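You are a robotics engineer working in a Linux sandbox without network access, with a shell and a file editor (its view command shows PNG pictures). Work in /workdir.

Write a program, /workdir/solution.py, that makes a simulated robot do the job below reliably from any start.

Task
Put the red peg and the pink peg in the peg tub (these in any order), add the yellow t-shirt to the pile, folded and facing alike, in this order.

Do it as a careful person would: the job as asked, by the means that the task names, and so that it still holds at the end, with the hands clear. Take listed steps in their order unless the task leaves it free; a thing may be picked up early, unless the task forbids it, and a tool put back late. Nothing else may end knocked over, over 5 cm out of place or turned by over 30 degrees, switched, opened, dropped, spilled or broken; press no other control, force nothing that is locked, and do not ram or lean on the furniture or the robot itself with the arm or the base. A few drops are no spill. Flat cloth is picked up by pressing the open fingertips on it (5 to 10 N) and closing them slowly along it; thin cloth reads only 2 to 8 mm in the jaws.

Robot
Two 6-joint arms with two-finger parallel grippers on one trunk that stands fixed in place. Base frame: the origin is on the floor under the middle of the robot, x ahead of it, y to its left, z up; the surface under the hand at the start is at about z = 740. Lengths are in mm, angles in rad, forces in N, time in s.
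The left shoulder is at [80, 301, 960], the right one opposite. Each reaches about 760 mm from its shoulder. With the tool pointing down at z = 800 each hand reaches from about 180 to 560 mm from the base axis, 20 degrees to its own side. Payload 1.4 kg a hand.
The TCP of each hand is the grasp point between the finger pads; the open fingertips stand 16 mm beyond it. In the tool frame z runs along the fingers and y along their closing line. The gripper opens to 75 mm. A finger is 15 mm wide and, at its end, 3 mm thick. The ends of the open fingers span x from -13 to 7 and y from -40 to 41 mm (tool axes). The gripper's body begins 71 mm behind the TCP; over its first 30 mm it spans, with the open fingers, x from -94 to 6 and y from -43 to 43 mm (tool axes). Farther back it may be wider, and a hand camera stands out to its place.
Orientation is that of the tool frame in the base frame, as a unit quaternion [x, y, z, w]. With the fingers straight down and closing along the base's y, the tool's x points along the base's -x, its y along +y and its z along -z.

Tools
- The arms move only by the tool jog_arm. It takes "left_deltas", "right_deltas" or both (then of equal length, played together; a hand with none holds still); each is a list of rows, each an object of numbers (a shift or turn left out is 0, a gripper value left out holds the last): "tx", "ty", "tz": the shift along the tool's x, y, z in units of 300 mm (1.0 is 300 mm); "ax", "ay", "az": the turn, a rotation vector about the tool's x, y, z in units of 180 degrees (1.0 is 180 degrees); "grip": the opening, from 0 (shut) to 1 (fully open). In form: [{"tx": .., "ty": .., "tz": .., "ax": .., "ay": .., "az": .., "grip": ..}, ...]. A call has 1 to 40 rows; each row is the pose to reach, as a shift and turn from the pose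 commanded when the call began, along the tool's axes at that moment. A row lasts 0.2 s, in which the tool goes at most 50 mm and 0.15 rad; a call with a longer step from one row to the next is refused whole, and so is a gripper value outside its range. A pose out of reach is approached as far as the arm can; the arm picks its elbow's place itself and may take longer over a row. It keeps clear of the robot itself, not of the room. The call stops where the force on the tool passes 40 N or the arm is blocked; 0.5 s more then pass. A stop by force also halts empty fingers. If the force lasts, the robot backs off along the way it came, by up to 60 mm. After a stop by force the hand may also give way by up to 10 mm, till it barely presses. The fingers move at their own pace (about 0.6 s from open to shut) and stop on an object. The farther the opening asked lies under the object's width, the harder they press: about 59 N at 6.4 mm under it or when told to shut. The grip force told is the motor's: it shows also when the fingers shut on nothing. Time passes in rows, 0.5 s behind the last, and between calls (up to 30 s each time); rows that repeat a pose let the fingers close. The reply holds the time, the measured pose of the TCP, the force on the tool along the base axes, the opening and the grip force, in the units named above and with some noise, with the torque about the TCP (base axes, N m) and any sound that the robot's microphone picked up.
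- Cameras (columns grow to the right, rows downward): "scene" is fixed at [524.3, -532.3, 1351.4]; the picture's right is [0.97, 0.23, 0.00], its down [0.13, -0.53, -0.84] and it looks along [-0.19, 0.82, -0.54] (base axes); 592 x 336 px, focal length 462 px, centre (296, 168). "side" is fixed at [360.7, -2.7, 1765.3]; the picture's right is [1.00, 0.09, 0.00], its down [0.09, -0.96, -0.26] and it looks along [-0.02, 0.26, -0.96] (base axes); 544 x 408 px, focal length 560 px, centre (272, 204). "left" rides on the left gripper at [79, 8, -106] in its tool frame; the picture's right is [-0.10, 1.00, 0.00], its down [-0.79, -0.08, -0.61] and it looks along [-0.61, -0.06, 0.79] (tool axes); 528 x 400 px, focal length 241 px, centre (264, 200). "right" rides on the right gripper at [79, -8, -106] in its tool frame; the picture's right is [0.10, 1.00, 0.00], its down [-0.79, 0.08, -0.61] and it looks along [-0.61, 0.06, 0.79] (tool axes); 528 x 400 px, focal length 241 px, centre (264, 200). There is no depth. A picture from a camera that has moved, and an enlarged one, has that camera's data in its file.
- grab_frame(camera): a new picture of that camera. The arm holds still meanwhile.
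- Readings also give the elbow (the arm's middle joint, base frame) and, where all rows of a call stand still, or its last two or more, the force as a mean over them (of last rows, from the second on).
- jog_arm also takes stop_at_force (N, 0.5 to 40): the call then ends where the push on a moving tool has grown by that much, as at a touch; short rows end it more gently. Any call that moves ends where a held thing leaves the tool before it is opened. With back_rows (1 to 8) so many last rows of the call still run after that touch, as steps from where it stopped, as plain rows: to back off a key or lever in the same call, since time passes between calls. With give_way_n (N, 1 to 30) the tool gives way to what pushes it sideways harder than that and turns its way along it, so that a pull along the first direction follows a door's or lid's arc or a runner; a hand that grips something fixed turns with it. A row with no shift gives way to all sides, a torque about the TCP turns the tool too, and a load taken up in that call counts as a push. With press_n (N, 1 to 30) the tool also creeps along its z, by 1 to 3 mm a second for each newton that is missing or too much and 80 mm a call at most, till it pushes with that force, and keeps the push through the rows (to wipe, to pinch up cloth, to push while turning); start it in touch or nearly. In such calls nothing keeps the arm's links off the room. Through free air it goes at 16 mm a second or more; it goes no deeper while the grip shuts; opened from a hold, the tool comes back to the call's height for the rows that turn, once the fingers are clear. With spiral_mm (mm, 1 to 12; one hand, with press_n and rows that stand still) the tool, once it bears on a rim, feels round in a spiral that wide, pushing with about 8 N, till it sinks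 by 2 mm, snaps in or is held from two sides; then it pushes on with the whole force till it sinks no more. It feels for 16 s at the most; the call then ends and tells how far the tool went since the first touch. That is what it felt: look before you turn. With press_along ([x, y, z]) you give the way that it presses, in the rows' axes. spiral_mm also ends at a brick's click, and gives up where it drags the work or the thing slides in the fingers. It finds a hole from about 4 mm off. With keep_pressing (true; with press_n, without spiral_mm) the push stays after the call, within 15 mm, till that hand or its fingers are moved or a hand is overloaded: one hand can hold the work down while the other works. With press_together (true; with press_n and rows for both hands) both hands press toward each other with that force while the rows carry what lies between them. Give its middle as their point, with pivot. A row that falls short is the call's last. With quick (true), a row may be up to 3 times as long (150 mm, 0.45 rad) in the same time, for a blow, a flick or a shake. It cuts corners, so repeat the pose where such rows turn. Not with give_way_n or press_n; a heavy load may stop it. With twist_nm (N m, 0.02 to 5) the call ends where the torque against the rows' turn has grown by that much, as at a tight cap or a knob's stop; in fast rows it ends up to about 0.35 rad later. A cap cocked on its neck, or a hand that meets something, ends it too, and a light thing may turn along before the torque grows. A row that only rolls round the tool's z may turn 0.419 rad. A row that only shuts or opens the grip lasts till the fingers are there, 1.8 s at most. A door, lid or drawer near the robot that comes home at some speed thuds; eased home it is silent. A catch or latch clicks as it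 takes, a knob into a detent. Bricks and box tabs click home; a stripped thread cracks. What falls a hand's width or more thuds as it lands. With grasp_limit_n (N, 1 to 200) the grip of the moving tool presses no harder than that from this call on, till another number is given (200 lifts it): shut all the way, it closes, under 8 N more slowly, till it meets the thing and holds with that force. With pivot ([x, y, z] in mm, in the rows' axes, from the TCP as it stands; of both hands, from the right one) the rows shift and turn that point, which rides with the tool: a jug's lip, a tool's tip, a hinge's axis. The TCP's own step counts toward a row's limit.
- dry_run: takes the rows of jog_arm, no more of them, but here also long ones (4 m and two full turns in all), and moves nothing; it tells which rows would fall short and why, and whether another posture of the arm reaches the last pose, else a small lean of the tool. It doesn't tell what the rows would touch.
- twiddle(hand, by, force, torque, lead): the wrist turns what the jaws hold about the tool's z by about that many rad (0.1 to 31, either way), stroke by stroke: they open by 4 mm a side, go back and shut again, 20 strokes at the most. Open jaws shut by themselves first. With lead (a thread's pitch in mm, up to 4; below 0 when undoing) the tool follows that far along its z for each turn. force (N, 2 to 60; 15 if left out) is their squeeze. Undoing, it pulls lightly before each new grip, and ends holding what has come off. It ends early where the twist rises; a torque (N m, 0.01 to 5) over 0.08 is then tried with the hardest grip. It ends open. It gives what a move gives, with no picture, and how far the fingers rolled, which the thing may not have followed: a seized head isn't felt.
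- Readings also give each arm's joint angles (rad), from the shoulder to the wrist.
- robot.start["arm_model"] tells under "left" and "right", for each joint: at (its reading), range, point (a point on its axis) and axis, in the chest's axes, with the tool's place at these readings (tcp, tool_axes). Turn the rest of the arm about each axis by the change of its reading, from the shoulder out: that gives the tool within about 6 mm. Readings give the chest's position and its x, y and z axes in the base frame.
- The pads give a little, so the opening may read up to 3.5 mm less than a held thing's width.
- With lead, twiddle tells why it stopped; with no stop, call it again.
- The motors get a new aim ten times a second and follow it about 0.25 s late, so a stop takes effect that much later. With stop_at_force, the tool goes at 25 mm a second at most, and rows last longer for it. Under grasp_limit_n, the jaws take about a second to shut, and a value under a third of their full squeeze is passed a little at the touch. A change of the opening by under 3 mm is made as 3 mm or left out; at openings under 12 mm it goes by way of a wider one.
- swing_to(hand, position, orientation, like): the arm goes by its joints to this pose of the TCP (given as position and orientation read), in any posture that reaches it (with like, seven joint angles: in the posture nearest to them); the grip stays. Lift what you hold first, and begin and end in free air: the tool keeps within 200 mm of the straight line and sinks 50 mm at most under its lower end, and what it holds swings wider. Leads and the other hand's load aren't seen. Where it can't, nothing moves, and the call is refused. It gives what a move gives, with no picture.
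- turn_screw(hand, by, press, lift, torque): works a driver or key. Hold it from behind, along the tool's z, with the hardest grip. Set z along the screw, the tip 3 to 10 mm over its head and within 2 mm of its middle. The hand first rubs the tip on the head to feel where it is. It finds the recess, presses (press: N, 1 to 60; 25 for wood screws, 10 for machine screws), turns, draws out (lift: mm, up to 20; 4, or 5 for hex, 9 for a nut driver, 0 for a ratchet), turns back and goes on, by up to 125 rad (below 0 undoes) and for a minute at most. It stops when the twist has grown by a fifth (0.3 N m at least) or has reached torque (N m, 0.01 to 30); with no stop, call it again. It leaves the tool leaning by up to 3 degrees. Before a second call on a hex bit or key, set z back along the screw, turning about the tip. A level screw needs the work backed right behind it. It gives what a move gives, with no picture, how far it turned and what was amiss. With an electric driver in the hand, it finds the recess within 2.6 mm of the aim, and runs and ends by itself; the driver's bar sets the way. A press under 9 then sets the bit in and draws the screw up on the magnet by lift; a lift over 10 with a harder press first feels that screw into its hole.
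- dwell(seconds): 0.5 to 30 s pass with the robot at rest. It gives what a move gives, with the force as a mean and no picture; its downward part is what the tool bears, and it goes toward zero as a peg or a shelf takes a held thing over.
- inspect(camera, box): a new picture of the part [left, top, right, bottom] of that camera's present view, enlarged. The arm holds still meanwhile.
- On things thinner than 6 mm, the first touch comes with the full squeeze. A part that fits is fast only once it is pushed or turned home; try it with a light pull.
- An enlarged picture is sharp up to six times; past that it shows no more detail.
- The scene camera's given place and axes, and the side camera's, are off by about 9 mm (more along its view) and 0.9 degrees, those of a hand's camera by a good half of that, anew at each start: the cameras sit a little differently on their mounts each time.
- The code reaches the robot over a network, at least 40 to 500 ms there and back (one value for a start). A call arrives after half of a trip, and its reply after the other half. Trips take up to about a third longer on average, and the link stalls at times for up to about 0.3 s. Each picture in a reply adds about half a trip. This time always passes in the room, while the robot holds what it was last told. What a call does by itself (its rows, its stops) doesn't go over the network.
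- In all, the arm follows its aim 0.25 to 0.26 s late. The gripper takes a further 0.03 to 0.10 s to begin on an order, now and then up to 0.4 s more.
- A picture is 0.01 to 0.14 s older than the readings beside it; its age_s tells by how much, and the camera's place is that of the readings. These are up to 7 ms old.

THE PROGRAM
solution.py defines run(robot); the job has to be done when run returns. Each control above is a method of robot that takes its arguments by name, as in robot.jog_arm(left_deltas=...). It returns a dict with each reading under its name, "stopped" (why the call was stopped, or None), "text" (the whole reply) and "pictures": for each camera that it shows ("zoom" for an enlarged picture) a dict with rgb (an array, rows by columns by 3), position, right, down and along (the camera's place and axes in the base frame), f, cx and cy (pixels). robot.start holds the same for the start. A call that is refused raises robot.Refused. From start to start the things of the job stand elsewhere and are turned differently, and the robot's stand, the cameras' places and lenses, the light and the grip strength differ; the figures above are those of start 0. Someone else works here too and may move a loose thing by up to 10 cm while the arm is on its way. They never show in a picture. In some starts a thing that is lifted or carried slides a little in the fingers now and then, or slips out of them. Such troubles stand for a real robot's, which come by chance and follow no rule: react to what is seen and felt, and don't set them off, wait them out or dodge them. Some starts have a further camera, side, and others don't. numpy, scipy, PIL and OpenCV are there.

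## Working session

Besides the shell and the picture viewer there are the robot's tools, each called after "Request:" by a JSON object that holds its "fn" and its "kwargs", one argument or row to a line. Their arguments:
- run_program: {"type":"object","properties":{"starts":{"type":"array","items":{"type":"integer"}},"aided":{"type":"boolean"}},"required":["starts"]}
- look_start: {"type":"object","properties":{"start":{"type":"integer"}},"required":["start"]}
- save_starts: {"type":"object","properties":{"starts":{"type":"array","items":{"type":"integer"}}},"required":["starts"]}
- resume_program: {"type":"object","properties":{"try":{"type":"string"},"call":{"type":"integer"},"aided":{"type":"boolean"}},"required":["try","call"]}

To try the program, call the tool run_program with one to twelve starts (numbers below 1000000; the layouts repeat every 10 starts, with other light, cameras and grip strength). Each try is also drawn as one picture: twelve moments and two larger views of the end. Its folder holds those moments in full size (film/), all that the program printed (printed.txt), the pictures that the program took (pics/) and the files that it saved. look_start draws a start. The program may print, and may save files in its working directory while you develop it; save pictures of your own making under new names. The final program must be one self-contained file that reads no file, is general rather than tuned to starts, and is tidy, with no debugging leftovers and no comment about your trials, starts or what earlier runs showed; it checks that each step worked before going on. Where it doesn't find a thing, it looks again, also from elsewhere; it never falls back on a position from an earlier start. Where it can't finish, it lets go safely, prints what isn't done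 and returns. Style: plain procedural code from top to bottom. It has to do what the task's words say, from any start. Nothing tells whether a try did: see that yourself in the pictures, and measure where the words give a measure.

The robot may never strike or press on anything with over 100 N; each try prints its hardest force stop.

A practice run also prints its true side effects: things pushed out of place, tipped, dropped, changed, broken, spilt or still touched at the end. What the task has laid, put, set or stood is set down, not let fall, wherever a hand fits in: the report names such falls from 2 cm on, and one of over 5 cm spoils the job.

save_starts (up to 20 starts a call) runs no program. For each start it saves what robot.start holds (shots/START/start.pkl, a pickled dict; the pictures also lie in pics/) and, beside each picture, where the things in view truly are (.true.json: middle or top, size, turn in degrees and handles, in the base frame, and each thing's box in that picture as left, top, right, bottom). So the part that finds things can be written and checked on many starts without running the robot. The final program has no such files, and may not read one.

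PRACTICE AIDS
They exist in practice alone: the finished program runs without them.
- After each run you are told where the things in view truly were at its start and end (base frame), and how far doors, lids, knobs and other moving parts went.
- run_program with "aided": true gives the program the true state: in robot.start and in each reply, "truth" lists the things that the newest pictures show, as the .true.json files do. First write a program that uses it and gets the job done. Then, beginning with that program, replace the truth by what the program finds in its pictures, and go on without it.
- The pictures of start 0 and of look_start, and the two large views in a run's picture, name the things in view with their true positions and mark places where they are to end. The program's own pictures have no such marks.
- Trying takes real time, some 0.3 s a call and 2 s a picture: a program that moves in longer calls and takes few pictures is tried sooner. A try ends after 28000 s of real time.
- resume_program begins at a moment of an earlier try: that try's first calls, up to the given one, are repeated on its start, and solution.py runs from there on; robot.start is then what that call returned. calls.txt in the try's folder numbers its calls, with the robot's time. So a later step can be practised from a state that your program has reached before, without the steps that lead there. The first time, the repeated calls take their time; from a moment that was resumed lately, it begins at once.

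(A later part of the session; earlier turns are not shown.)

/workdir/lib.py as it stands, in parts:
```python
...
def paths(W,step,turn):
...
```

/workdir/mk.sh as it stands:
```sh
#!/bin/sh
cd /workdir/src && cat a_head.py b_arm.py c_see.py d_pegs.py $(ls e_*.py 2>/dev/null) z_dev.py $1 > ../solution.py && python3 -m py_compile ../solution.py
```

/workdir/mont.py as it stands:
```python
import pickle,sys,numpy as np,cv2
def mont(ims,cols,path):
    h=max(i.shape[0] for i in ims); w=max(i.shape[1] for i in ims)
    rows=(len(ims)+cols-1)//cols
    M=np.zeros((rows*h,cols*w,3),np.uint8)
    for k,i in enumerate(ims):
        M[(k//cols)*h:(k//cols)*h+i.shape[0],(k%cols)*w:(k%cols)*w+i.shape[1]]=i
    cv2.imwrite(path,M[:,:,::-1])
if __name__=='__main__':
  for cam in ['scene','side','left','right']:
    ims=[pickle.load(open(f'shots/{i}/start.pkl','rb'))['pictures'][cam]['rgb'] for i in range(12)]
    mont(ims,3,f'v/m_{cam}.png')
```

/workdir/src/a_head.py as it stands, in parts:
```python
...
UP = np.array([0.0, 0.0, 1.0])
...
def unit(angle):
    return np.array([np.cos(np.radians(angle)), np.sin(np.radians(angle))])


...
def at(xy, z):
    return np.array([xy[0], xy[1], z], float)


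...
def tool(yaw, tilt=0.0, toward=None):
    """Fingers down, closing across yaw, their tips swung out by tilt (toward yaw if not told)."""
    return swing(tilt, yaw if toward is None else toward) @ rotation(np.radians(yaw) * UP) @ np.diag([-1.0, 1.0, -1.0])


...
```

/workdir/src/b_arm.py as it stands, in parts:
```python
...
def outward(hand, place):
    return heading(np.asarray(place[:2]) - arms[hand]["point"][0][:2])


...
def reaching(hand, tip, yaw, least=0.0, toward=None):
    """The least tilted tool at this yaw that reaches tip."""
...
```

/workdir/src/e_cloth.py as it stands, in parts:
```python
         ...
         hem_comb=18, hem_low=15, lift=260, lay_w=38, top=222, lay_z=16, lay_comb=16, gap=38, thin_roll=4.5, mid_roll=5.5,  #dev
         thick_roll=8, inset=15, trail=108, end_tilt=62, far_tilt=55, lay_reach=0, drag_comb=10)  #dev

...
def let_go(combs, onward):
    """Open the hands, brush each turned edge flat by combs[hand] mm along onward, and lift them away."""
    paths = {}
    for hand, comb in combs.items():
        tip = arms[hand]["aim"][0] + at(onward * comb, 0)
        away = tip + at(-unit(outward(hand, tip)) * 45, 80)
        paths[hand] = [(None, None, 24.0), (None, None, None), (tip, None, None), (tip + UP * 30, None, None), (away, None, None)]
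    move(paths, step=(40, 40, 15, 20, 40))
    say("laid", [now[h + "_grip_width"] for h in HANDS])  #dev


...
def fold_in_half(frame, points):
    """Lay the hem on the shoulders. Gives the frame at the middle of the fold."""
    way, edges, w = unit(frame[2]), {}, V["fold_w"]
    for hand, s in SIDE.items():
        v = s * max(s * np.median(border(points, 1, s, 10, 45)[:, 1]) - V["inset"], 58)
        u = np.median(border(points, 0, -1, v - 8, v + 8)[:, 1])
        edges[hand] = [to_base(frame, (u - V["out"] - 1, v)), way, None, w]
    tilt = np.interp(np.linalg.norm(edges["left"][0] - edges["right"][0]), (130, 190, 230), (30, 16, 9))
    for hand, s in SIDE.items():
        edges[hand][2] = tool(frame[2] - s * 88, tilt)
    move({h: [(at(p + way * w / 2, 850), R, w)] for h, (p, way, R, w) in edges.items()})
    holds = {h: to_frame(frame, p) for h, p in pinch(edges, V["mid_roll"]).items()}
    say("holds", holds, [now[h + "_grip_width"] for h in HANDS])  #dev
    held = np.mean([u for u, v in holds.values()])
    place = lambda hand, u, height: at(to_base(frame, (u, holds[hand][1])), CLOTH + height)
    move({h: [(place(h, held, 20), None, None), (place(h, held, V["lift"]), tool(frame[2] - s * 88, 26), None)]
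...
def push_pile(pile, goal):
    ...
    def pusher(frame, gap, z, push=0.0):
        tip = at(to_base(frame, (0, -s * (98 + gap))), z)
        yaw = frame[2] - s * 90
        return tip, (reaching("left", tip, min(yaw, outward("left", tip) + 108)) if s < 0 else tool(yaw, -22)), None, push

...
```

Request:
{"fn": "run_program", "kwargs": {
  "starts": [0,1,2],
  "aided": true
}}

```text
start 0: the program ran to its end; ended at 90 s after 499 calls; force stops 0; side effects: none; picture: runs/022_start0/film.png
truly, at the start (base frame, mm): red peg middle [286.0, 262.0, 748.0], turned -32.0 degrees; peg tub middle [622.0, 402.0, 757.0], turned -75.0 degrees; pink peg middle [454.0, 266.0, 748.0], turned -16.0 degrees; yellow t-shirt middle [491.0, 50.0, 742.0], its own corners (two of the hem, then the upper outer ends) [[259.0, -117.0, 742.0], [260.0, 216.0, 742.0], [606.0, 302.0, 743.0], [606.0, -203.0, 743.0]], the middle of its top edge [694.0, 50.0, 742.0], 100% lying open; folded blue t-shirt middle [376.0, 452.0, 771.0], turned -88.0 degrees; folded white t-shirt middle [374.0, 456.0, 750.0], turned -91.0 degrees; side panel middle [285.0, -345.0, 768.0], turned -90.0 degrees; side panel middle [337.0, -345.0, 768.0], turned -90.0 degrees; green roof middle [425.0, -341.0, 750.0], turned -90.0 degrees
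truly, at the end (base frame, mm): red peg middle [286.0, 262.0, 748.0], turned -32.0 degrees; peg tub middle [622.0, 402.0, 757.0], turned -75.0 degrees; pink peg middle [454.0, 266.0, 748.0], turned -16.0 degrees; yellow t-shirt middle [491.0, 50.0, 742.0], its own corners (two of the hem, then the upper outer ends) [[259.0, -117.0, 742.0], [260.0, 216.0, 742.0], [606.0, 302.0, 743.0], [606.0, -203.0, 743.0]], the middle of its top edge [694.0, 50.0, 742.0], 100% lying open; side panel middle [285.0, -345.0, 768.0], turned -90.0 degrees; side panel middle [337.0, -345.0, 768.0], turned -90.0 degrees; folded blue t-shirt middle [376.0, 452.0, 771.0], turned -88.0 degrees; folded white t-shirt middle [374.0, 456.0, 750.0], turned -91.0 degrees; long bench middle [295.0, -500.0, 749.0], turned -90.0 degrees; green roof middle [425.0, -341.0, 750.0], turned -90.0 degrees; long bench middle [295.0, -615.0, 749.0], turned -90.0 degrees; floor board middle [548.0, -445.0, 779.0], turned -90.0 degrees; driver seat middle [295.0, -710.0, 757.0], turned -90.0 degrees

start 1: the program ran to its end; ended at 66 s after 496 calls; force stops 0; side effects: none; picture: runs/022_start1/film.png
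truly, at the start (base frame, mm): red peg middle [249.0, 363.0, 748.0], turned 19.0 degrees; peg tub middle [612.0, 552.0, 757.0], turned 76.0 degrees; pink peg middle [387.0, 326.0, 748.0], turned 36.0 degrees; yellow t-shirt middle [441.0, 100.0, 742.0], its own corners (two of the hem, then the upper outer ends) [[209.0, -67.0, 742.0], [210.0, 266.0, 742.0], [556.0, 352.0, 743.0], [556.0, -153.0, 743.0]], the middle of its top edge [644.0, 100.0, 742.0], 100% lying open; folded blue t-shirt middle [378.0, 548.0, 771.0], turned -101.0 degrees; folded white t-shirt middle [376.0, 548.0, 750.0], turned -104.0 degrees; side panel middle [287.0, -295.0, 768.0], turned -90.0 degrees; side panel middle [235.0, -295.0, 768.0], turned -90.0 degrees; green roof middle [375.0, -291.0, 750.0], turned -90.0 degrees
truly, at the end (base frame, mm): red peg middle [249.0, 363.0, 748.0], turned 19.0 degrees; peg tub middle [612.0, 552.0, 757.0], turned 76.0 degrees; pink peg middle [387.0, 326.0, 748.0], turned 36.0 degrees; yellow t-shirt middle [441.0, 100.0, 742.0], its own corners (two of the hem, then the upper outer ends) [[209.0, -67.0, 742.0], [210.0, 266.0, 742.0], [556.0, 352.0, 743.0], [556.0, -153.0, 743.0]], the middle of its top edge [644.0, 100.0, 742.0], 100% lying open; side panel middle [287.0, -295.0, 768.0], turned -90.0 degrees; side panel middle [235.0, -295.0, 768.0], turned -90.0 degrees; long bench middle [245.0, -450.0, 749.0], turned -90.0 degrees; green roof middle [375.0, -291.0, 750.0], turned -90.0 degrees; folded blue t-shirt middle [378.0, 548.0, 771.0], turned -101.0 degrees; long bench middle [245.0, -565.0, 749.0], turned -90.0 degrees; folded white t-shirt middle [376.0, 548.0, 750.0], turned -104.0 degrees; floor board middle [498.0, -395.0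, 779.0], turned -90.0 degrees; driver seat middle [245.0, -660.0, 757.0], turned -90.0 degrees; leaflet middle [643.0, -560.0, 873.0], turned -90.0 degrees

start 2: the program ran to its end; ended at 52 s after 494 calls; force stops 0; side effects: none; picture: runs/022_start2/film.png
truly, at the start (base frame, mm): red peg middle [305.0, 283.0, 748.0], turned 0.0 degrees; peg tub middle [717.0, 515.0, 757.0], turned -89.0 degrees; pink peg middle [313.0, 244.0, 748.0], turned -3.0 degrees; yellow t-shirt middle [491.0, 50.0, 742.0], its own corners (two of the hem, then the upper outer ends) [[259.0, -117.0, 742.0], [260.0, 216.0, 742.0], [606.0, 302.0, 743.0], [606.0, -203.0, 743.0]], the middle of its top edge [694.0, 50.0, 742.0], 100% lying open; folded blue t-shirt middle [401.0, 462.0, 771.0], turned -86.0 degrees; folded white t-shirt middle [402.0, 468.0, 750.0], turned -89.0 degrees; side panel middle [285.0, -345.0, 768.0], turned -90.0 degrees; side panel middle [337.0, -345.0, 768.0], turned -90.0 degrees; green roof middle [425.0, -341.0, 750.0], turned -90.0 degrees
truly, at the end (base frame, mm): red peg middle [305.0, 283.0, 748.0], turned 0.0 degrees; peg tub middle [717.0, 515.0, 757.0], turned -89.0 degrees; pink peg middle [313.0, 244.0, 748.0], turned -3.0 degrees; yellow t-shirt middle [491.0, 50.0, 742.0], its own corners (two of the hem, then the upper outer ends) [[259.0, -117.0, 742.0], [260.0, 216.0, 742.0], [606.0, 302.0, 743.0], [606.0, -203.0, 743.0]], the middle of its top edge [694.0, 50.0, 742.0], 100% lying open; side panel middle [285.0, -345.0, 768.0], turned -90.0 degrees; side panel middle [337.0, -345.0, 768.0], turned -90.0 degrees; folded blue t-shirt middle [401.0, 462.0, 771.0], turned -86.0 degrees; long bench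 middle [295.0, -500.0, 749.0], turned -90.0 degrees; green roof middle [425.0, -341.0, 750.0], turned -90.0 degrees; folded white t-shirt middle [402.0, 468.0, 750.0], turned -89.0 degrees; long bench middle [295.0, -615.0, 749.0], turned -90.0 degrees; floor board middle [548.0, -445.0, 779.0], turned -90.0 degrees; driver seat middle [295.0, -710.0, 757.0], turned -90.0 degrees
```

```bash
cd /workdir; cat runs/022_start*/log.txt | cut -c1-260 | grep -v "rest:"
```

```text
cwd /workdir/runs/022_start0
== (259, 150)
take_side:893 2 of 9 (20, [[587, 272, 819], [294, 183, 817]], [('left', '2 ', 'the arm would meet the other arm', '6')])
press_down:816 4 of 4 (20, [[262, 112, 827], [262, -117, 827]], [('left', '2 ', 'the arm would meet the other arm', '9')])
press_down:818 4 of 5 (20, [[260, 113, 766], [260, -119, 766]], [('left', '2 ', 'the arm would meet the other arm', '7')])
pinch:840 2 of 4 (20, [[268, 113, 751], [268, -118, 752]], [('left', '2 ', 'the arm would meet the other arm', '7')])
fold_in_half:960 2 of 8 (20, [[280, 107, 771], [280, -113, 771]], [('left', '2 ', 'the arm would meet the other arm', '6')])
push_pile:1015 4 of 20 (0, [[365, 672, 850], [265, -362, 949]], [('left', '1, 2 ', 'joint 4 at its end (1 is at the shoulder)', '83')])
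cwd /workdir/runs/022_start1
== (200, 150)
let_go:919 1 of 5 (0, [[365, -138, 806], [585, -212, 756]], [('left', '2 ', 'the arm would meet the other arm', '4')])
take_side:893 2 of 9 (20, [[587, 272, 819], [294, 183, 817]], [('left', '2 ', 'the arm would meet the other arm', '6')])
press_down:816 4 of 4 (20, [[262, 112, 827], [262, -117, 827]], [('left', '2 ', 'the arm would meet the other arm', '9')])
press_down:818 4 of 5 (20, [[260, 113, 766], [260, -119, 766]], [('left', '2 ', 'the arm would meet the other arm', '8')])
pinch:840 2 of 4 (20, [[268, 113, 751], [268, -118, 752]], [('left', '2 ', 'the arm would meet the other arm', '8')])
fold_in_half:960 2 of 8 (20, [[280, 107, 771], [280, -113, 771]], [('left', '2 ', 'the arm would meet the other arm', '5')])
push_pile:1015 4 of 20 (0, [[349, 672, 826], [265, -362, 949]], [('left', '1, 2 ', 'joint 4 at its end (1 is at the shoulder)', '80')])
cwd /workdir/runs/022_start2
== (209, 100)
let_go:919 1 of 5 (20, [[356, -146, 806], [585, -219, 756]], [('left', '2 ', 'the arm would meet the other arm', '12')])
let_go:919 1 of 6 (20, [[589, -35, 834], [321, 49, 818]], [('left', '2 ', 'the arm is stretched', '4')])
fold_in_half:955 2 of 9 (20, [[271, 90, 867], [272, -110, 867]], [('right', '2 ', 'the arm would meet the other arm', '11')])
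press_down:816 4 of 4 (20, [[262, 104, 827], [263, -124, 828]], [('left', '2 ', 'the arm would meet the other arm', '9')])
press_down:818 3 of 5 (20, [[260, 106, 766], [261, -125, 767]], [('left', '2 ', 'the arm would meet the other arm', '7')])
pinch:840 1 of 4 (20, [[268, 105, 751], [269, -125, 752]], [('left', '2 ', 'the arm would meet the other arm', '7')])
fold_in_half:960 2 of 8 (20, [[280, 99, 771], [281, -119, 771]], [('left', '2 ', 'the arm would meet the other arm', '4')])
push_pile:1015 7 of 20 (0, [[398, 680, 850], [265, -362, 949]], [('left', '1, 2 ', 'joint 4 at its end (1 is at the shoulder)', '78')])
push_pile:1015 2 of 21 (0, [[361, 432, 763], [274, -364, 949]], [('left', '1, 2 ', 'joint 6 at its end (1 is at the shoulder)', '15')])
```

```bash
cd /workdir; python3 - <<'E'
p='src/e_cloth.py'; s=open(p).read()
s=s.replace("(130, 190, 230), (30, 16, 9))","(130, 190, 240), (30, 20, 10))")
s=s.replace('''        away = tip + at(-unit(outward(hand, tip)) * 45, 80)
        paths[hand] = [(None, None, 24.0), (None, None, None), (tip, None, None), (tip + UP * 30, None, None), (away, None, None)]
''','''        back = at(-unit(outward(hand, tip)), 0)
        paths[hand] = [(None, None, 24.0), (None, None, None)] + [
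            (p, None, None) for p in (tip, tip + UP * 28 + back * 4, tip + UP * 75 + back * (70 if tip[0] > 340 else 40))]
''')
s=s.replace("drag_comb=10","drag_comb=6")
s=s.replace('''        yaw = frame[2] - s * 90
        return tip, (reaching("left", tip, min(yaw, outward("left", tip) + 108)) if s < 0 else tool(yaw, -22)), None, push''','''        yaw = np.clip(frame[2] - s * 90, outward("left", tip) - 122, outward("left", tip) + 108)
        return tip, (reaching("left", tip, yaw) if s < 0 else tool(yaw, -22)), None, push''')
open(p,'w').write(s)
E
./mk.sh x5.py
```

```text
(no output)
```

Request:
{"fn": "run_program", "kwargs": {
  "starts": [0,1,6,8,12,13,16,17,24,25,26,29],
  "aided": true
}}

```text
start 0: the program ran to its end; ended at 361 s after 177 calls; force stops 0; side effects: none; picture: runs/023_start0/film.png
truly, at the start (base frame, mm): red peg middle [286.0, 262.0, 748.0], turned -32.0 degrees; peg tub middle [622.0, 402.0, 757.0], turned -75.0 degrees; pink peg middle [454.0, 266.0, 748.0], turned -16.0 degrees; yellow t-shirt middle [491.0, 50.0, 742.0], its own corners (two of the hem, then the upper outer ends) [[259.0, -117.0, 742.0], [260.0, 216.0, 742.0], [606.0, 302.0, 743.0], [606.0, -203.0, 743.0]], the middle of its top edge [694.0, 50.0, 742.0], 100% lying open; folded blue t-shirt middle [376.0, 452.0, 771.0], turned -88.0 degrees; folded white t-shirt middle [374.0, 456.0, 750.0], turned -91.0 degrees; side panel middle [285.0, -345.0, 768.0], turned -90.0 degrees; side panel middle [337.0, -345.0, 768.0], turned -90.0 degrees; green roof middle [425.0, -341.0, 750.0], turned -90.0 degrees
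truly, at the end (base frame, mm): red peg middle [643.0, 407.0, 752.0], turned 103.0 degrees; peg tub middle [622.0, 402.0, 757.0], turned -75.0 degrees; pink peg middle [614.0, 398.0, 752.0], turned 105.0 degrees; yellow t-shirt middle [336.0, 436.0, 793.0], its own corners (two of the hem, then the upper outer ends) [[483.0, 513.0, 783.0], [477.0, 405.0, 795.0], [300.0, 487.0, 787.0], [301.0, 463.0, 795.0]], the middle of its top edge [379.0, 536.0, 787.0], 29% lying open; side panel middle [285.0, -345.0, 768.0], turned -90.0 degrees; side panel middle [337.0, -345.0, 768.0], turned -90.0 degrees; folded blue t-shirt middle [399.0, 443.0, 771.0], turned -87.0 degrees; long bench middle [295.0, -500.0, 749.0], turned -90.0 degrees; folded white t-shirt middle [400.0, 449.0, 750.0], turned -87.0 degrees; green roof middle [425.0, -341.0, 750.0], turned -90.0 degrees; long bench middle [295.0, -615.0, 749.0], turned -90.0 degrees; floor board middle [548.0, -445.0, 779.0], turned -90.0 degrees; driver seat middle [295.0, -710.0, 757.0], turned -90.0 degrees

start 1: the program ran to its end; ended at 368 s after 194 calls; force stops 1, the hardest at 40 N; side effects: tee pile was pushed out of place; picture: runs/023_start1/film.png
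truly, at the start (base frame, mm): red peg middle [249.0, 363.0, 748.0], turned 19.0 degrees; peg tub middle [612.0, 552.0, 757.0], turned 76.0 degrees; pink peg middle [387.0, 326.0, 748.0], turned 36.0 degrees; yellow t-shirt middle [441.0, 100.0, 742.0], its own corners (two of the hem, then the upper outer ends) [[209.0, -67.0, 742.0], [210.0, 266.0, 742.0], [556.0, 352.0, 743.0], [556.0, -153.0, 743.0]], the middle of its top edge [644.0, 100.0, 742.0], 100% lying open; folded blue t-shirt middle [378.0, 548.0, 771.0], turned -101.0 degrees; folded white t-shirt middle [376.0, 548.0, 750.0], turned -104.0 degrees; side panel middle [287.0, -295.0, 768.0], turned -90.0 degrees; side panel middle [235.0, -295.0, 768.0], turned -90.0 degrees; green roof middle [375.0, -291.0, 750.0], turned -90.0 degrees
truly, at the end (base frame, mm): red peg middle [631.0, 554.0, 752.0], turned 77.0 degrees; peg tub middle [617.0, 553.0, 757.0], turned 77.0 degrees; pink peg middle [606.0, 553.0, 752.0], turned 71.0 degrees; yellow t-shirt middle [334.0, 428.0, 794.0], its own corners (two of the hem, then the upper outer ends) [[429.0, 394.0, 785.0], [448.0, 406.0, 795.0], [332.0, 437.0, 791.0], [291.0, 333.0, 777.0]], the middle of its top edge [431.0, 464.0, 783.0], 24% lying open; side panel middle [287.0, -295.0, 768.0], turned -90.0 degrees; side panel middle [235.0, -295.0, 768.0], turned -90.0 degrees; folded blue t-shirt middle [389.0, 435.0, 771.0], turned -100.0 degrees; long bench middle [245.0, -450.0, 749.0], turned -90.0 degrees; folded white t-shirt middle [386.0, 428.0, 750.0], turned -101.0 degrees; green roof middle [375.0, -291.0, 750.0], turned -90.0 degrees; long bench middle [245.0, -565.0, 749.0], turned -90.0 degrees; floor board middle [498.0, -395.0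, 779.0], turned -90.0 degrees; driver seat middle [245.0, -660.0, 757.0], turned -90.0 degrees; windscreen frame middle [245.0, -715.0, 768.0], turned -90.0 degrees; leaflet middle [643.0, -560.0, 873.0], turned -90.0 degrees

start 6: the program ran to its end; ended at 345 s after 182 calls; force stops 1, the hardest at 40 N; side effects: tee pile was pushed out of place; picture: runs/023_start6/film.png
truly, at the start (base frame, mm): red peg middle [276.0, 341.0, 748.0], turned -11.0 degrees; peg tub middle [609.0, 493.0, 757.0], turned -164.0 degrees; pink peg middle [374.0, 341.0, 748.0], turned 0.0 degrees; yellow t-shirt middle [441.0, 150.0, 742.0], its own corners (two of the hem, then the upper outer ends) [[210.0, -17.0, 742.0], [210.0, 316.0, 742.0], [556.0, 402.0, 743.0], [556.0, -102.0, 743.0]], the middle of its top edge [644.0, 150.0, 742.0], 100% lying open; folded blue t-shirt middle [351.0, 541.0, 771.0], turned -90.0 degrees; folded white t-shirt middle [349.0, 543.0, 750.0], turned -93.0 degrees; side panel middle [287.0, -245.0, 768.0], turned -90.0 degrees; side panel middle [235.0, -245.0, 768.0], turned -90.0 degrees; green roof middle [375.0, -241.0, 750.0], turned -90.0 degrees
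truly, at the end (base frame, mm): red peg middle [606.0, 511.0, 752.0], turned 15.0 degrees; peg tub middle [610.0, 493.0, 757.0], turned -164.0 degrees; pink peg middle [606.0, 487.0, 753.0], turned 14.0 degrees; yellow t-shirt middle [388.0, 350.0, 795.0], its own corners (two of the hem, then the upper outer ends) [[475.0, 361.0, 786.0], [481.0, 301.0, 790.0], [426.0, 409.0, 805.0], [425.0, 417.0, 792.0]], the middle of its top edge [501.0, 358.0, 783.0], 28% lying open; long bench middle [245.0, -400.0, 749.0], turned -90.0 degrees; folded blue t-shirt middle [407.0, 351.0, 771.0], turned -87.0 degrees; side panel middle [287.0, -245.0, 768.0], turned -90.0 degrees; side panel middle [235.0, -245.0, 768.0], turned -90.0 degrees; folded white t-shirt middle [408.0, 350.0, 750.0], turned -89.0 degrees; long bench middle [245.0, -515.0, 749.0], turned -90.0 degrees; green roof middle [375.0, -241.0, 750.0], turned -90.0 degrees; floor board middle [498.0, -345.0, 779.0], turned -90.0 degrees; driver seat middle [245.0, -610.0, 757.0], turned -90.0 degrees; windscreen frame middle [245.0, -665.0, 768.0], turned -90.0 degrees; leaflet middle [644.0, -510.0, 873.0], turned -90.0 degrees

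start 8: the program ran to its end; ended at 387 s after 188 calls; force stops 0; side effects: none; picture: runs/023_start8/film.png
truly, at the start (base frame, mm): red peg middle [283.0, 376.0, 748.0], turned -16.0 degrees; peg tub middle [704.0, 443.0, 757.0], turned -6.0 degrees; pink peg middle [418.0, 365.0, 748.0], turned 5.0 degrees; yellow t-shirt middle [491.0, 150.0, 742.0], its own corners (two of the hem, then the upper outer ends) [[260.0, -17.0, 742.0], [260.0, 316.0, 742.0], [606.0, 402.0, 743.0], [606.0, -103.0, 743.0]], the middle of its top edge [694.0, 150.0, 742.0], 100% lying open; side panel middle [285.0, -245.0, 768.0], turned -90.0 degrees; folded blue t-shirt middle [397.0, 542.0, 771.0], turned -76.0 degrees; side panel middle [337.0, -245.0, 768.0], turned -90.0 degrees; folded white t-shirt middle [396.0, 551.0, 750.0], turned -78.0 degrees; green roof middle [425.0, -241.0, 750.0], turned -90.0 degrees
truly, at the end (base frame, mm): red peg middle [716.0, 458.0, 752.0], turned -33.0 degrees; peg tub middle [715.0, 448.0, 757.0], turned -7.0 degrees; pink peg middle [708.0, 442.0, 752.0], turned -27.0 degrees; yellow t-shirt middle [330.0, 523.0, 796.0], its own corners (two of the hem, then the upper outer ends) [[447.0, 608.0, 783.0], [473.0, 532.0, 799.0], [310.0, 578.0, 786.0], [320.0, 520.0, 793.0]], the middle of its top edge [305.0, 628.0, 767.0], 28% lying open; long bench middle [295.0, -400.0, 749.0], turned -90.0 degrees; side panel middle [285.0, -245.0, 768.0], turned -90.0 degrees; side panel middle [337.0, -245.0, 768.0], turned -90.0 degrees; long bench middle [295.0, -515.0, 749.0], turned -90.0 degrees; folded blue t-shirt middle [391.0, 533.0, 771.0], turned -73.0 degrees; green roof middle [425.0, -241.0, 750.0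], turned -90.0 degrees; folded white t-shirt middle [389.0, 538.0, 750.0], turned -75.0 degrees; driver seat middle [295.0, -610.0, 757.0], turned -90.0 degrees; floor board middle [548.0, -349.0, 779.0], turned -91.0 degrees; windscreen frame middle [295.0, -665.0, 768.0], turned -90.0 degrees

start 12: the program ran to its end; ended at 369 s after 191 calls; force stops 0; side effects: none; picture: runs/023_start12/film.png
truly, at the start (base frame, mm): red peg middle [305.0, 283.0, 748.0], turned 0.0 degrees; peg tub middle [717.0, 515.0, 757.0], turned -89.0 degrees; pink peg middle [313.0, 244.0, 748.0], turned -3.0 degrees; yellow t-shirt middle [491.0, 50.0, 742.0], its own corners (two of the hem, then the upper outer ends) [[259.0, -117.0, 742.0], [260.0, 216.0, 742.0], [606.0, 302.0, 743.0], [606.0, -203.0, 743.0]], the middle of its top edge [694.0, 50.0, 742.0], 100% lying open; folded blue t-shirt middle [401.0, 462.0, 771.0], turned -86.0 degrees; folded white t-shirt middle [402.0, 468.0, 750.0], turned -89.0 degrees; side panel middle [285.0, -345.0, 768.0], turned -90.0 degrees; side panel middle [337.0, -345.0, 768.0], turned -90.0 degrees; green roof middle [425.0, -341.0, 750.0], turned -90.0 degrees
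truly, at the end (base frame, mm): red peg middle [728.0, 520.0, 752.0], turned 103.0 degrees; peg tub middle [709.0, 514.0, 757.0], turned -86.0 degrees; pink peg middle [707.0, 517.0, 752.0], turned 90.0 degrees; yellow t-shirt middle [331.0, 448.0, 800.0], its own corners (two of the hem, then the upper outer ends) [[428.0, 390.0, 783.0], [464.0, 367.0, 791.0], [339.0, 472.0, 787.0], [356.0, 436.0, 797.0]], the middle of its top edge [374.0, 500.0, 783.0], 22% lying open; side panel middle [285.0, -345.0, 768.0], turned -90.0 degrees; side panel middle [337.0, -345.0, 768.0], turned -90.0 degrees; folded blue t-shirt middle [392.0, 452.0, 771.0], turned -82.0 degrees; folded white t-shirt middle [391.0, 459.0, 750.0], turned -84.0 degrees; long bench middle [295.0, -500.0, 749.0], turned -90.0 degrees; green roof middle [425.0, -341.0, 750.0], turned -90.0 degrees; long bench middle [295.0, -615.0, 749.0], turned -90.0 degrees; floor board middle [548.0, -445.0, 779.0], turned -90.0 degrees; driver seat middle [295.0, -710.0, 757.0], turned -90.0 degrees

start 13: the program ran to its end; ended at 375 s after 179 calls; force stops 0; side effects: none; picture: runs/023_start13/film.png
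truly, at the start (base frame, mm): red peg middle [311.0, 307.0, 748.0], turned 2.0 degrees; peg tub middle [645.0, 447.0, 757.0], turned 120.0 degrees; pink peg middle [416.0, 334.0, 748.0], turned -7.0 degrees; yellow t-shirt middle [491.0, 100.0, 742.0], its own corners (two of the hem, then the upper outer ends) [[259.0, -67.0, 742.0], [260.0, 266.0, 742.0], [606.0, 352.0, 743.0], [606.0, -153.0, 743.0]], the middle of its top edge [694.0, 100.0, 742.0], 100% lying open; folded blue t-shirt middle [384.0, 492.0, 771.0], turned -82.0 degrees; folded white t-shirt middle [384.0, 500.0, 750.0], turned -84.0 degrees; side panel middle [285.0, -295.0, 768.0], turned -90.0 degrees; side panel middle [337.0, -295.0, 768.0], turned -90.0 degrees; green roof middle [425.0, -291.0, 750.0], turned -90.0 degrees
truly, at the end (base frame, mm): red peg middle [659.0, 461.0, 752.0], turned 122.0 degrees; peg tub middle [645.0, 447.0, 757.0], turned 120.0 degrees; pink peg middle [636.0, 446.0, 752.0], turned 120.0 degrees; yellow t-shirt middle [351.0, 484.0, 790.0], its own corners (two of the hem, then the upper outer ends) [[498.0, 559.0, 783.0], [502.0, 466.0, 797.0], [291.0, 516.0, 774.0], [318.0, 497.0, 790.0]], the middle of its top edge [355.0, 589.0, 772.0], 31% lying open; side panel middle [285.0, -295.0, 768.0], turned -90.0 degrees; side panel middle [337.0, -295.0, 768.0], turned -90.0 degrees; long bench middle [295.0, -450.0, 749.0], turned -90.0 degrees; folded blue t-shirt middle [416.0, 488.0, 771.0], turned -77.0 degrees; green roof middle [425.0, -291.0, 750.0], turned -90.0 degrees; folded white t-shirt middle [416.0, 496.0, 750.0], turned -80.0 degrees; long bench middle [295.0, -565.0, 749.0], turned -90.0 degrees; floor board middle [548.0, -395.0,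 779.0], turned -90.0 degrees; driver seat middle [295.0, -660.0, 757.0], turned -90.0 degrees; windscreen frame middle [295.0, -715.0, 768.0], turned -90.0 degrees

start 16: the program ran to its end; ended at 365 s after 196 calls; force stops 1, the hardest at 40 N; side effects: tee pile was pushed out of place; picture: runs/023_start16/film.png
truly, at the start (base frame, mm): red peg middle [276.0, 341.0, 748.0], turned -11.0 degrees; peg tub middle [609.0, 493.0, 757.0], turned -164.0 degrees; pink peg middle [375.0, 341.0, 748.0], turned 0.0 degrees; yellow t-shirt middle [441.0, 150.0, 742.0], its own corners (two of the hem, then the upper outer ends) [[210.0, -17.0, 742.0], [210.0, 316.0, 742.0], [556.0, 402.0, 743.0], [556.0, -103.0, 743.0]], the middle of its top edge [644.0, 150.0, 742.0], 100% lying open; folded blue t-shirt middle [351.0, 541.0, 771.0], turned -90.0 degrees; side panel middle [287.0, -245.0, 768.0], turned -90.0 degrees; side panel middle [235.0, -245.0, 768.0], turned -90.0 degrees; folded white t-shirt middle [349.0, 543.0, 750.0], turned -93.0 degrees; green roof middle [375.0, -241.0, 750.0], turned -90.0 degrees
truly, at the end (base frame, mm): red peg middle [604.0, 511.0, 752.0], turned 17.0 degrees; peg tub middle [611.0, 493.0, 757.0], turned -165.0 degrees; pink peg middle [601.0, 491.0, 753.0], turned 19.0 degrees; yellow t-shirt middle [346.0, 475.0, 794.0], its own corners (two of the hem, then the upper outer ends) [[426.0, 494.0, 783.0], [488.0, 440.0, 801.0], [323.0, 535.0, 786.0], [320.0, 476.0, 794.0]], the middle of its top edge [360.0, 577.0, 783.0], 27% lying open; long bench middle [245.0, -400.0, 749.0], turned -90.0 degrees; side panel middle [287.0, -245.0, 768.0], turned -90.0 degrees; side panel middle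 [235.0, -245.0, 768.0], turned -90.0 degrees; folded blue t-shirt middle [419.0, 473.0, 771.0], turned -88.0 degrees; long bench middle [245.0, -515.0, 749.0], turned -90.0 degrees; green roof middle [375.0, -241.0, 750.0], turned -90.0 degrees; folded white t-shirt middle [415.0, 469.0, 750.0], turned -90.0 degrees; floor board middle [498.0, -345.0, 779.0], turned -90.0 degrees; driver seat middle [245.0, -610.0, 757.0], turned -90.0 degrees; windscreen frame middle [245.0, -665.0, 768.0], turned -90.0 degrees; leaflet middle [643.0, -510.0, 873.0], turned -90.0 degrees

start 17: the program ran to its end; ended at 379 s after 183 calls; force stops 0; side effects: none; picture: runs/023_start17/film.png
truly, at the start (base frame, mm): red peg middle [326.0, 288.0, 748.0], turned -3.0 degrees; peg tub middle [620.0, 589.0, 757.0], turned 71.0 degrees; pink peg middle [446.0, 307.0, 748.0], turned 21.0 degrees; yellow t-shirt middle [491.0, 100.0, 742.0], its own corners (two of the hem, then the upper outer ends) [[259.0, -67.0, 742.0], [260.0, 266.0, 742.0], [606.0, 352.0, 743.0], [606.0, -153.0, 743.0]], the middle of its top edge [694.0, 100.0, 742.0], 100% lying open; folded blue t-shirt middle [386.0, 492.0, 771.0], turned -81.0 degrees; folded white t-shirt middle [385.0, 501.0, 750.0], turned -83.0 degrees; side panel middle [285.0, -295.0, 768.0], turned -90.0 degrees; side panel middle [337.0, -295.0, 768.0], turned -90.0 degrees; green roof middle [425.0, -291.0, 750.0], turned -90.0 degrees
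truly, at the end (base frame, mm): red peg middle [633.0, 584.0, 752.0], turned 68.0 degrees; peg tub middle [617.0, 587.0, 757.0], turned 72.0 degrees; pink peg middle [610.0, 587.0, 752.0], turned 67.0 degrees; yellow t-shirt middle [335.0, 497.0, 795.0], its own corners (two of the hem, then the upper outer ends) [[407.0, 499.0, 783.0], [493.0, 482.0, 786.0], [319.0, 542.0, 786.0], [308.0, 504.0, 791.0]], the middle of its top edge [375.0, 580.0, 782.0], 27% lying open; side panel middle [285.0, -295.0, 768.0], turned -90.0 degrees; side panel middle [337.0, -295.0, 768.0], turned -90.0 degrees; long bench middle [295.0, -450.0, 749.0], turned -90.0 degrees; green roof middle [425.0, -291.0, 750.0], turned -90.0 degrees; folded blue t-shirt middle [416.0, 490.0, 771.0], turned -77.0 degrees; folded white t-shirt middle [414.0, 499.0, 750.0], turned -79.0 degrees; long bench middle [295.0, -565.0, 749.0], turned -90.0 degrees; floor board middle [548.0, -395.0, 779.0], turned -90.0 degrees; driver seat middle [295.0, -660.0, 757.0], turned -90.0 degrees; windscreen frame middle [295.0, -715.0, 768.0], turned -90.0 degrees

start 24: the program ran to its end; ended at 369 s after 174 calls; force stops 0; side effects: none; picture: runs/023_start24/film.png
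truly, at the start (base frame, mm): red peg middle [295.0, 330.0, 748.0], turned 8.0 degrees; peg tub middle [663.0, 443.0, 757.0], turned 142.0 degrees; pink peg middle [411.0, 286.0, 748.0], turned -7.0 degrees; yellow t-shirt middle [491.0, 100.0, 742.0], its own corners (two of the hem, then the upper outer ends) [[259.0, -67.0, 742.0], [260.0, 266.0, 742.0], [606.0, 352.0, 743.0], [606.0, -153.0, 743.0]], the middle of its top edge [694.0, 100.0, 742.0], 100% lying open; folded blue t-shirt middle [403.0, 480.0, 771.0], turned -81.0 degrees; folded white t-shirt middle [403.0, 489.0, 750.0], turned -84.0 degrees; side panel middle [285.0, -295.0, 768.0], turned -90.0 degrees; side panel middle [337.0, -295.0, 768.0], turned -90.0 degrees; green roof middle [425.0, -291.0, 750.0], turned -90.0 degrees
truly, at the end (base frame, mm): red peg middle [669.0, 457.0, 752.0], turned -40.0 degrees; peg tub middle [664.0, 443.0, 757.0], turned 141.0 degrees; pink peg middle [658.0, 442.0, 752.0], turned -33.0 degrees; yellow t-shirt middle [356.0, 472.0, 794.0], its own corners (two of the hem, then the upper outer ends) [[465.0, 535.0, 783.0], [499.0, 458.0, 800.0], [324.0, 527.0, 786.0], [333.0, 487.0, 787.0]], the middle of its top edge [379.0, 585.0, 788.0], 30% lying open; side panel middle [285.0, -295.0, 768.0], turned -90.0 degrees; side panel middle [337.0, -295.0, 768.0], turned -90.0 degrees; long bench middle [295.0, -450.0, 749.0], turned -90.0 degrees; folded blue t-shirt middle [410.0, 474.0, 771.0], turned -77.0 degrees; folded white t-shirt middle [409.0, 482.0, 750.0], turned -79.0 degrees; green roof middle [425.0, -291.0, 750.0], turned -90.0 degrees; long bench middle [295.0, -565.0, 749.0], turned -90.0 degrees; driver seat middle [295.0, -660.0,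 757.0], turned -90.0 degrees; floor board middle [548.0, -395.0, 779.0], turned -90.0 degrees; windscreen frame middle [295.0, -715.0, 768.0], turned -90.0 degrees

start 25: the program ran to its end; ended at 379 s after 186 calls; force stops 1, the hardest at 40 N; side effects: tee pile was pushed out of place; picture: runs/023_start25/film.png
truly, at the start (base frame, mm): red peg middle [303.0, 308.0, 748.0], turned 7.0 degrees; peg tub middle [664.0, 557.0, 757.0], turned -90.0 degrees; pink peg middle [409.0, 339.0, 748.0], turned 17.0 degrees; yellow t-shirt middle [491.0, 100.0, 742.0], its own corners (two of the hem, then the upper outer ends) [[259.0, -67.0, 742.0], [260.0, 266.0, 742.0], [606.0, 352.0, 743.0], [606.0, -153.0, 743.0]], the middle of its top edge [694.0, 100.0, 742.0], 100% lying open; folded blue t-shirt middle [373.0, 487.0, 771.0], turned -89.0 degrees; folded white t-shirt middle [371.0, 490.0, 750.0], turned -91.0 degrees; side panel middle [285.0, -295.0, 768.0], turned -90.0 degrees; side panel middle [337.0, -295.0, 768.0], turned -90.0 degrees; green roof middle [425.0, -291.0, 750.0], turned -90.0 degrees
truly, at the end (base frame, mm): red peg middle [674.0, 557.0, 752.0], turned 94.0 degrees; peg tub middle [654.0, 553.0, 757.0], turned -87.0 degrees; pink peg middle [632.0, 552.0, 753.0], turned 101.0 degrees; yellow t-shirt middle [397.0, 459.0, 798.0], its own corners (two of the hem, then the upper outer ends) [[483.0, 476.0, 784.0], [428.0, 496.0, 808.0], [444.0, 498.0, 814.0], [423.0, 521.0, 793.0]], the middle of its top edge [515.0, 470.0, 783.0], 27% lying open; side panel middle [285.0, -295.0, 768.0], turned -90.0 degrees; side panel middle [337.0, -295.0, 768.0], turned -90.0 degrees; long bench middle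 [295.0, -450.0, 749.0], turned -90.0 degrees; folded blue t-shirt middle [429.0, 454.0, 771.0], turned -87.0 degrees; folded white t-shirt middle [428.0, 453.0, 750.0], turned -88.0 degrees; green roof middle [425.0, -291.0, 750.0], turned -90.0 degrees; long bench middle [295.0, -565.0, 749.0], turned -90.0 degrees; floor board middle [548.0, -395.0, 779.0], turned -90.0 degrees; driver seat middle [295.0, -660.0, 757.0], turned -90.0 degrees; windscreen frame middle [295.0, -715.0, 768.0], turned -90.0 degrees

start 26: the program ran to its end; ended at 351 s after 180 calls; force stops 1, the hardest at 40 N; side effects: tee pile was pushed out of place; picture: runs/023_start26/film.png
truly, at the start (base frame, mm): red peg middle [276.0, 341.0, 748.0], turned -11.0 degrees; peg tub middle [609.0, 493.0, 757.0], turned -164.0 degrees; pink peg middle [375.0, 341.0, 748.0], turned 0.0 degrees; yellow t-shirt middle [441.0, 150.0, 742.0], its own corners (two of the hem, then the upper outer ends) [[210.0, -17.0, 742.0], [210.0, 316.0, 742.0], [556.0, 402.0, 743.0], [556.0, -103.0, 743.0]], the middle of its top edge [644.0, 150.0, 742.0], 100% lying open; folded blue t-shirt middle [351.0, 541.0, 771.0], turned -90.0 degrees; folded white t-shirt middle [349.0, 543.0, 750.0], turned -93.0 degrees; side panel middle [287.0, -245.0, 768.0], turned -90.0 degrees; side panel middle [235.0, -245.0, 768.0], turned -90.0 degrees; green roof middle [375.0, -241.0, 750.0], turned -90.0 degrees
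truly, at the end (base frame, mm): red peg middle [601.0, 507.0, 752.0], turned 15.0 degrees; peg tub middle [613.0, 494.0, 757.0], turned -164.0 degrees; pink peg middle [611.0, 487.0, 752.0], turned 25.0 degrees; yellow t-shirt middle [362.0, 457.0, 790.0], its own corners (two of the hem, then the upper outer ends) [[512.0, 488.0, 783.0], [517.0, 400.0, 798.0], [329.0, 513.0, 786.0], [324.0, 497.0, 788.0]], the middle of its top edge [406.0, 532.0, 778.0], 31% lying open; long bench middle [245.0, -400.0, 749.0], turned -90.0 degrees; side panel middle [287.0, -245.0, 768.0], turned -90.0 degrees; side panel middle [235.0, -245.0, 768.0], turned -90.0 degrees; folded blue t-shirt middle [426.0, 437.0, 771.0], turned -88.0 degrees; long bench middle [245.0, -515.0, 749.0], turned -90.0 degrees; folded white t-shirt middle [424.0, 435.0, 750.0], turned -90.0 degrees; green roof middle [375.0, -241.0, 750.0], turned -90.0 degrees; floor board middle [498.0, -345.0, 779.0], turned -90.0 degrees; driver seat middle [245.0, -610.0, 757.0], turned -90.0 degrees; windscreen frame middle [245.0, -665.0, 768.0], turned -90.0 degrees; leaflet middle [643.0, -510.0, 873.0], turned -90.0 degrees

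start 29: the program ran to its end; ended at 371 s after 196 calls; force stops 0; side effects: none; picture: runs/023_start29/film.png
truly, at the start (base frame, mm): red peg middle [277.0, 243.0, 748.0], turned -9.0 degrees; peg tub middle [656.0, 547.0, 757.0], turned 112.0 degrees; pink peg middle [338.0, 290.0, 748.0], turned 0.0 degrees; yellow t-shirt middle [491.0, 50.0, 742.0], its own corners (two of the hem, then the upper outer ends) [[259.0, -117.0, 742.0], [260.0, 216.0, 742.0], [606.0, 302.0, 743.0], [606.0, -203.0, 743.0]], the middle of its top edge [694.0, 50.0, 742.0], 100% lying open; folded blue t-shirt middle [391.0, 433.0, 771.0], turned -82.0 degrees; folded white t-shirt middle [391.0, 441.0, 750.0], turned -85.0 degrees; side panel middle [285.0, -345.0, 768.0], turned -90.0 degrees; side panel middle [337.0, -345.0, 768.0], turned -90.0 degrees
truly, at the end (base frame, mm): red peg middle [666.0, 556.0, 752.0], turned 115.0 degrees; peg tub middle [654.0, 547.0, 757.0], turned 113.0 degrees; pink peg middle [647.0, 547.0, 756.0], turned 110.0 degrees; yellow t-shirt middle [396.0, 417.0, 794.0], its own corners (two of the hem, then the upper outer ends) [[499.0, 473.0, 783.0], [507.0, 387.0, 797.0], [421.0, 475.0, 801.0], [414.0, 497.0, 790.0]], the middle of its top edge [504.0, 444.0, 784.0], 27% lying open; side panel middle [285.0, -345.0, 768.0], turned -90.0 degrees; side panel middle [337.0, -345.0, 768.0], turned -90.0 degrees; folded blue t-shirt middle [407.0, 426.0, 771.0], turned -80.0 degrees; folded white t-shirt middle [407.0, 434.0, 750.0], turned -81.0 degrees; long bench middle [295.0, -500.0, 749.0], turned -90.0 degrees; green roof middle [425.0, -341.0, 750.0], turned -90.0 degrees; long bench middle [295.0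, -615.0, 749.0], turned -90.0 degrees; floor board middle [548.0, -445.0, 779.0], turned -90.0 degrees; driver seat middle [295.0, -710.0, 757.0], turned -90.0 degrees
```

```bash
cd /workdir; python3 rr.py 6 1.5 -180,180,-200,180,790 023 placed; cp v/p.png v/p2.png; grep -h "^holds\|^MISS" runs/023_start*/log.txt | sed 's/.*}//' | tr '\n' ' '; echo; for s in 0 6 13; do echo == $s; sed -n '/^STATE/,$p' runs/023_start$s/log.txt | cut -c1-220 | grep -v "^{\|rest:\|go:\|view"; done
```

```text
12
 [1.7, 1.9]  [2.7, 3.1]  [3.7, 3.2]  [2.7, 5.4]  [1.8, 2.3]  [2.5, 2.5]  [4.1, 1.8]  [1.8, 6.2] MISSED ['right', 'left'] MISSED ['left']  [1.8, 2.6]  [1.8, 1.3]  [2.1, 2.3] MISSED ['right']  [2.6, 1.6] MISSED ['left']  [1.7, 1.7]  [1.9, 2.1]  [2.7, 2.5]  [2.5, 3.6]  [2.0, 2.0]  [2.3, 2.7]  [3.1, 2.3]  [1.6, 3.5] MISSED ['left']  [2.2, 1.6]  [2.3, 2.3]  [3.2, 2.3]  [1.8, 2.8] MISSED ['left']  [2.7, 1.9]  [1.9, 3.0]  [3.8, 2.3]  [3.4, 5.3] MISSED ['left']  [2.2, 1.8]  [2.5, 3.2]  [4.0, 2.9]  [4.3, 6.5]  [1.8, 2.4]  [3.0, 3.0]  [3.2, 1.6]  [4.8, 2.4] MISSED ['left']  [2.0, 1.9]  [2.0, 1.7]  [4.2, 2.0]  [6.0, 5.6]  [1.6, 1.3]  [1.9, 2.2]  [2.5, 2.1]  [4.8, 5.0]  [2.2, 1.8]  [1.8, 3.6]  [3.2, 2.9]  [3.6, 4.7] 
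== 0
STATE 284.4
bundle [296.7 107.1  -0.9] length 221.0 edge [86. 84. 82. 82. 80. 80. 80. 80. 82.]
  lay_on_pile:1029 t=289.0 r=858 |r [311 101 827] e[-3  2 -3] F[-4 -8  0] w38.2 |l [481  98 830] e[-3 -2  0] F[-11   5  -1] w38.1 
  press_down:816 t=290.7 r=867 |r [314  98 758] e[-1 -2 -2] F[1 0 4] w38.2 |l [484 103 760] e[0 3 0] F[ 1 -1  3] w38.1 
  press_down:818 t=293.0 r=894 |r [316 102 744] e[1 2 2] F[ 0 -1 12] w38.2 |l [486 101 744] e[2 1 2] F[ 2  0 10] w38.1 
  pinch:840 t=295.2 r=919 |r [329  95 747] e[1 9 6] F[1 8 2] w5.4 |l [479  86 747] e[5 3 6] F[10 -2  2] w2.7 
holds {'right': array([ 32.76343082, -17.54785672]), 'left': array([180.17279063, -19.51591623])} [2.7, 5.4]
  lay_on_pile:1045 t=301.1 r=995 |r [331 343 946] e[ -1  -1 -14] F[2 1 4] w2.7 |l [477 342 957] e[-3 -2 -3] F[1 0 4] w2.7 
   truth [[509, 311, 783], [495, 355, 919], [322, 303, 787], [322, 273, 797]] [396.0, 340.0, 773.0] 974.0
  lay_on_pile:1047 t=305.9 r=1063 |r [334 160 801] e[1 2 1] F[0 2 4] w2.6 |l [476 159 799] e[-3 -1 -1] F[-2  2  3] w2.7 
laid [2.7, 2.6]
  lay_on_pile:1055 t=309.6 r=1116 |r [339  42 875] e[ 6 10  5] F[ 1  0 -4] w21.4 
  lay_on_pile:1053 t=315.5 r=1190 |l [477 159 799] e[-2 -2 -1] F[-12  13   2] w2.6 
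  lay_on_pile:1055 t=319.8 r=1226 |l [480  37 870] e[0 3 0] F[-10   8  -2] w21.4 
pile [410. 236.   0. 223. 183.]
placed
   truth [[502, 309, 783], [493, 208, 795], [318, 294, 786], [318, 269, 795]] [398.0, 339.0, 788.0] 837.0
  push_pile:1016 t=352.1 r=1348 |l [375 349 744] e[ 0 -5 -3] F[ 6 -4 -4] w75.0 
  push_pile:1017 t=354.2 r=1366 |l [380 318 863] e[ 5 -2  3] F[ 0  2 -3] w75.0 
pile [374. 448.   1. 220. 185.]
   truth [[483, 513, 783], [477, 405, 795], [300, 487, 787], [301, 463, 795]] [379.0, 536.0, 787.0] 836.0
== 6
STATE 273.0
bundle [299.1 122.9   1.5] length 226.0 edge [86. 92. 90. 90. 90. 90. 90. 88. 88.]
  lay_on_pile:1029 t=277.4 r=918 |r [316 118 828] e[-1  1 -2] F[-4 -8  1] w37.9 |l [490 120 831] e[ 3 -3  1] F[-13   6  -1] w37.5 
  press_down:816 t=279.1 r=928 |r [316 115 758] e[-1 -1 -2] F[0 1 5] w37.9 |l [486 123 760] e[0 0 0] F[ 2 -2  4] w37.5 
  press_down:818 t=281.3 r=958 |r [318 118 744] e[1 2 2] F[-2 -2 11] w37.9 |l [488 124 743] e[1 0 1] F[-1  0 10] w37.6 
  pinch:840 t=282.9 r=986 |r [332 112 747] e[0 8 6] F[0 9 3] w5.0 |l [483 110 747] e[5 4 6] F[10 -1  6] w4.8 
holds {'right': array([ 33.11267367, -17.88677802]), 'left': array([179.32120914, -20.57390474])} [4.8, 5.0]
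  lay_on_pile:1045 t=288.8 r=1081 |r [320 373 947] e[  2  -2 -13] F[ 2 -1  4] w2.7 |l [462 373 958] e[-2 -2 -2] F[ 0 -1  5] w4.3 
   truth [[480, 277, 793], [480, 357, 927], [434, 357, 813], [434, 337, 792]] [505.0, 365.0, 874.0] 972.0
  lay_on_pile:1047 t=293.4 r=1159 |r [318 190 798] e[ 0  0 -2] F[0 2 4] w2.7 |l [465 191 801] e[ 1 -1  1] F[1 1 4] w4.3 
laid [4.3, 2.7]
  lay_on_pile:1055 t=296.8 r=1205 |r [320  69 872] e[2 5 2] F[-2 -3 -4] w21.8 
  lay_on_pile:1053 t=302.3 r=1280 |l [463 189 799] e[-1 -3 -1] F[-12  12   2] w3.9 
  lay_on_pile:1055 t=306.4 r=1311 |l [465  66 873] e[1 0 3] F[ 9 -9  1] w21.9 
pile [398. 266.   0. 220. 182.]
placed
   truth [[477, 275, 786], [482, 215, 790], [429, 324, 805], [428, 333, 792]] [502.0, 271.0, 783.0] 826.0
  push_pile:1016 t=335.4 r=1391 |l [381 257 746] e[  36 -190   -1] F[-3  2  0] w75.0 stopped in row 22 (left hand): the force on the tool passed its limit at 40 N (the readings are from after the stop); the commanded pos
  push_pile:1017 t=338.4 r=1425 |l [384 255 860] e[ 3 -1  0] F[-1  1 -5] w75.0 
pile [345. 542.   0. 221. 187.]
   truth [[475, 361, 786], [481, 301, 790], [426, 409, 805], [425, 417, 792]] [501.0, 358.0, 783.0] 825.0
== 13
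STATE 294.1
bundle [301.7 113.5  -2. ] length 226.0 edge [98. 94. 92. 90. 90. 88. 88. 86. 88.]
  lay_on_pile:1029 t=298.7 r=892 |r [317 108 828] e[-5  1 -2] F[-5 -9  1] w32.5 |l [488 103 831] e[ 1 -2  1] F[-11   6  -2] w32.5 
  press_down:816 t=300.4 r=897 |r [319 105 758] e[-3 -3 -2] F[0 1 4] w32.5 |l [487 108 760] e[0 3 0] F[ 0 -1  4] w32.5 
  settle:323 t=301.3 r=904 |r [325 109 763] e[3 1 3] F[-2 -5 -1] w32.5 
  settle:323 t=302.3 r=911 |r [319 107 759] e[-2 -1 -1] F[2 3 2] w32.5 
  press_down:818 t=304.8 r=947 |r [321 109 742] e[-1  1  0] F[-1  1 11] w32.5 |l [488 107 743] e[1 2 1] F[ 0  0 10] w32.5 
  pinch:840 t=307.0 r=981 |r [334 102 746] e[0 6 5] F[3 9 2] w3.6 |l [482  94 747] e[3 3 6] F[10 -2  5] w2.5 
holds {'right': array([ 31.29168587, -15.03067502]), 'left': array([178.59716587, -13.82416558])} [2.5, 3.6]
  lay_on_pile:1045 t=313.0 r=1066 |r [337 352 945] e[ -1  -2 -15] F[0 0 4] w2.9 |l [483 348 958] e[-3 -2 -2] F[ 0 -1  5] w2.3 
   truth [[535, 293, 784], [519, 348, 916], [325, 307, 783], [346, 276, 793]] [412.0, 353.0, 764.0] 969.0
  lay_on_pile:1047 t=317.9 r=1138 |r [333 165 797] e[ 1 -2 -3] F[1 1 5] w2.9 |l [478 160 800] e[-1  0  0] F[0 1 3] w2.3 
laid [2.3, 2.9]
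  lay_on_pile:1055 t=321.2 r=1183 |r [334  53 878] e[ 7 12  8] F[ 0  0 -4] w21.9 
  lay_on_pile:1053 t=327.0 r=1254 |l [479 155 800] e[ 0 -5  0] F[-8  9  3] w2.1 
  lay_on_pile:1055 t=331.6 r=1295 |l [475  38 880] e[ 0  4 10] F[ 12 -12   4] w22.0 
pile [416. 243.  -2. 223. 182.]
placed
   truth [[531, 293, 783], [512, 202, 798], [321, 300, 776], [343, 274, 791]] [401.0, 356.0, 774.0] 829.0
  push_pile:1016 t=365.4 r=1429 |l [379 395 746] e[-2 -3 -1] F[ 6 -3 -3] w74.9 
  push_pile:1017 t=367.6 r=1441 |l [394 365 861] e[ 7 -1  1] F[ 1  1 -4] w74.9 
pile [367. 492.   9. 221. 183.]
   truth [[498, 559, 783], [502, 466, 797], [291, 516, 774], [318, 497, 790]] [355.0, 589.0, 772.0] 828.0
```

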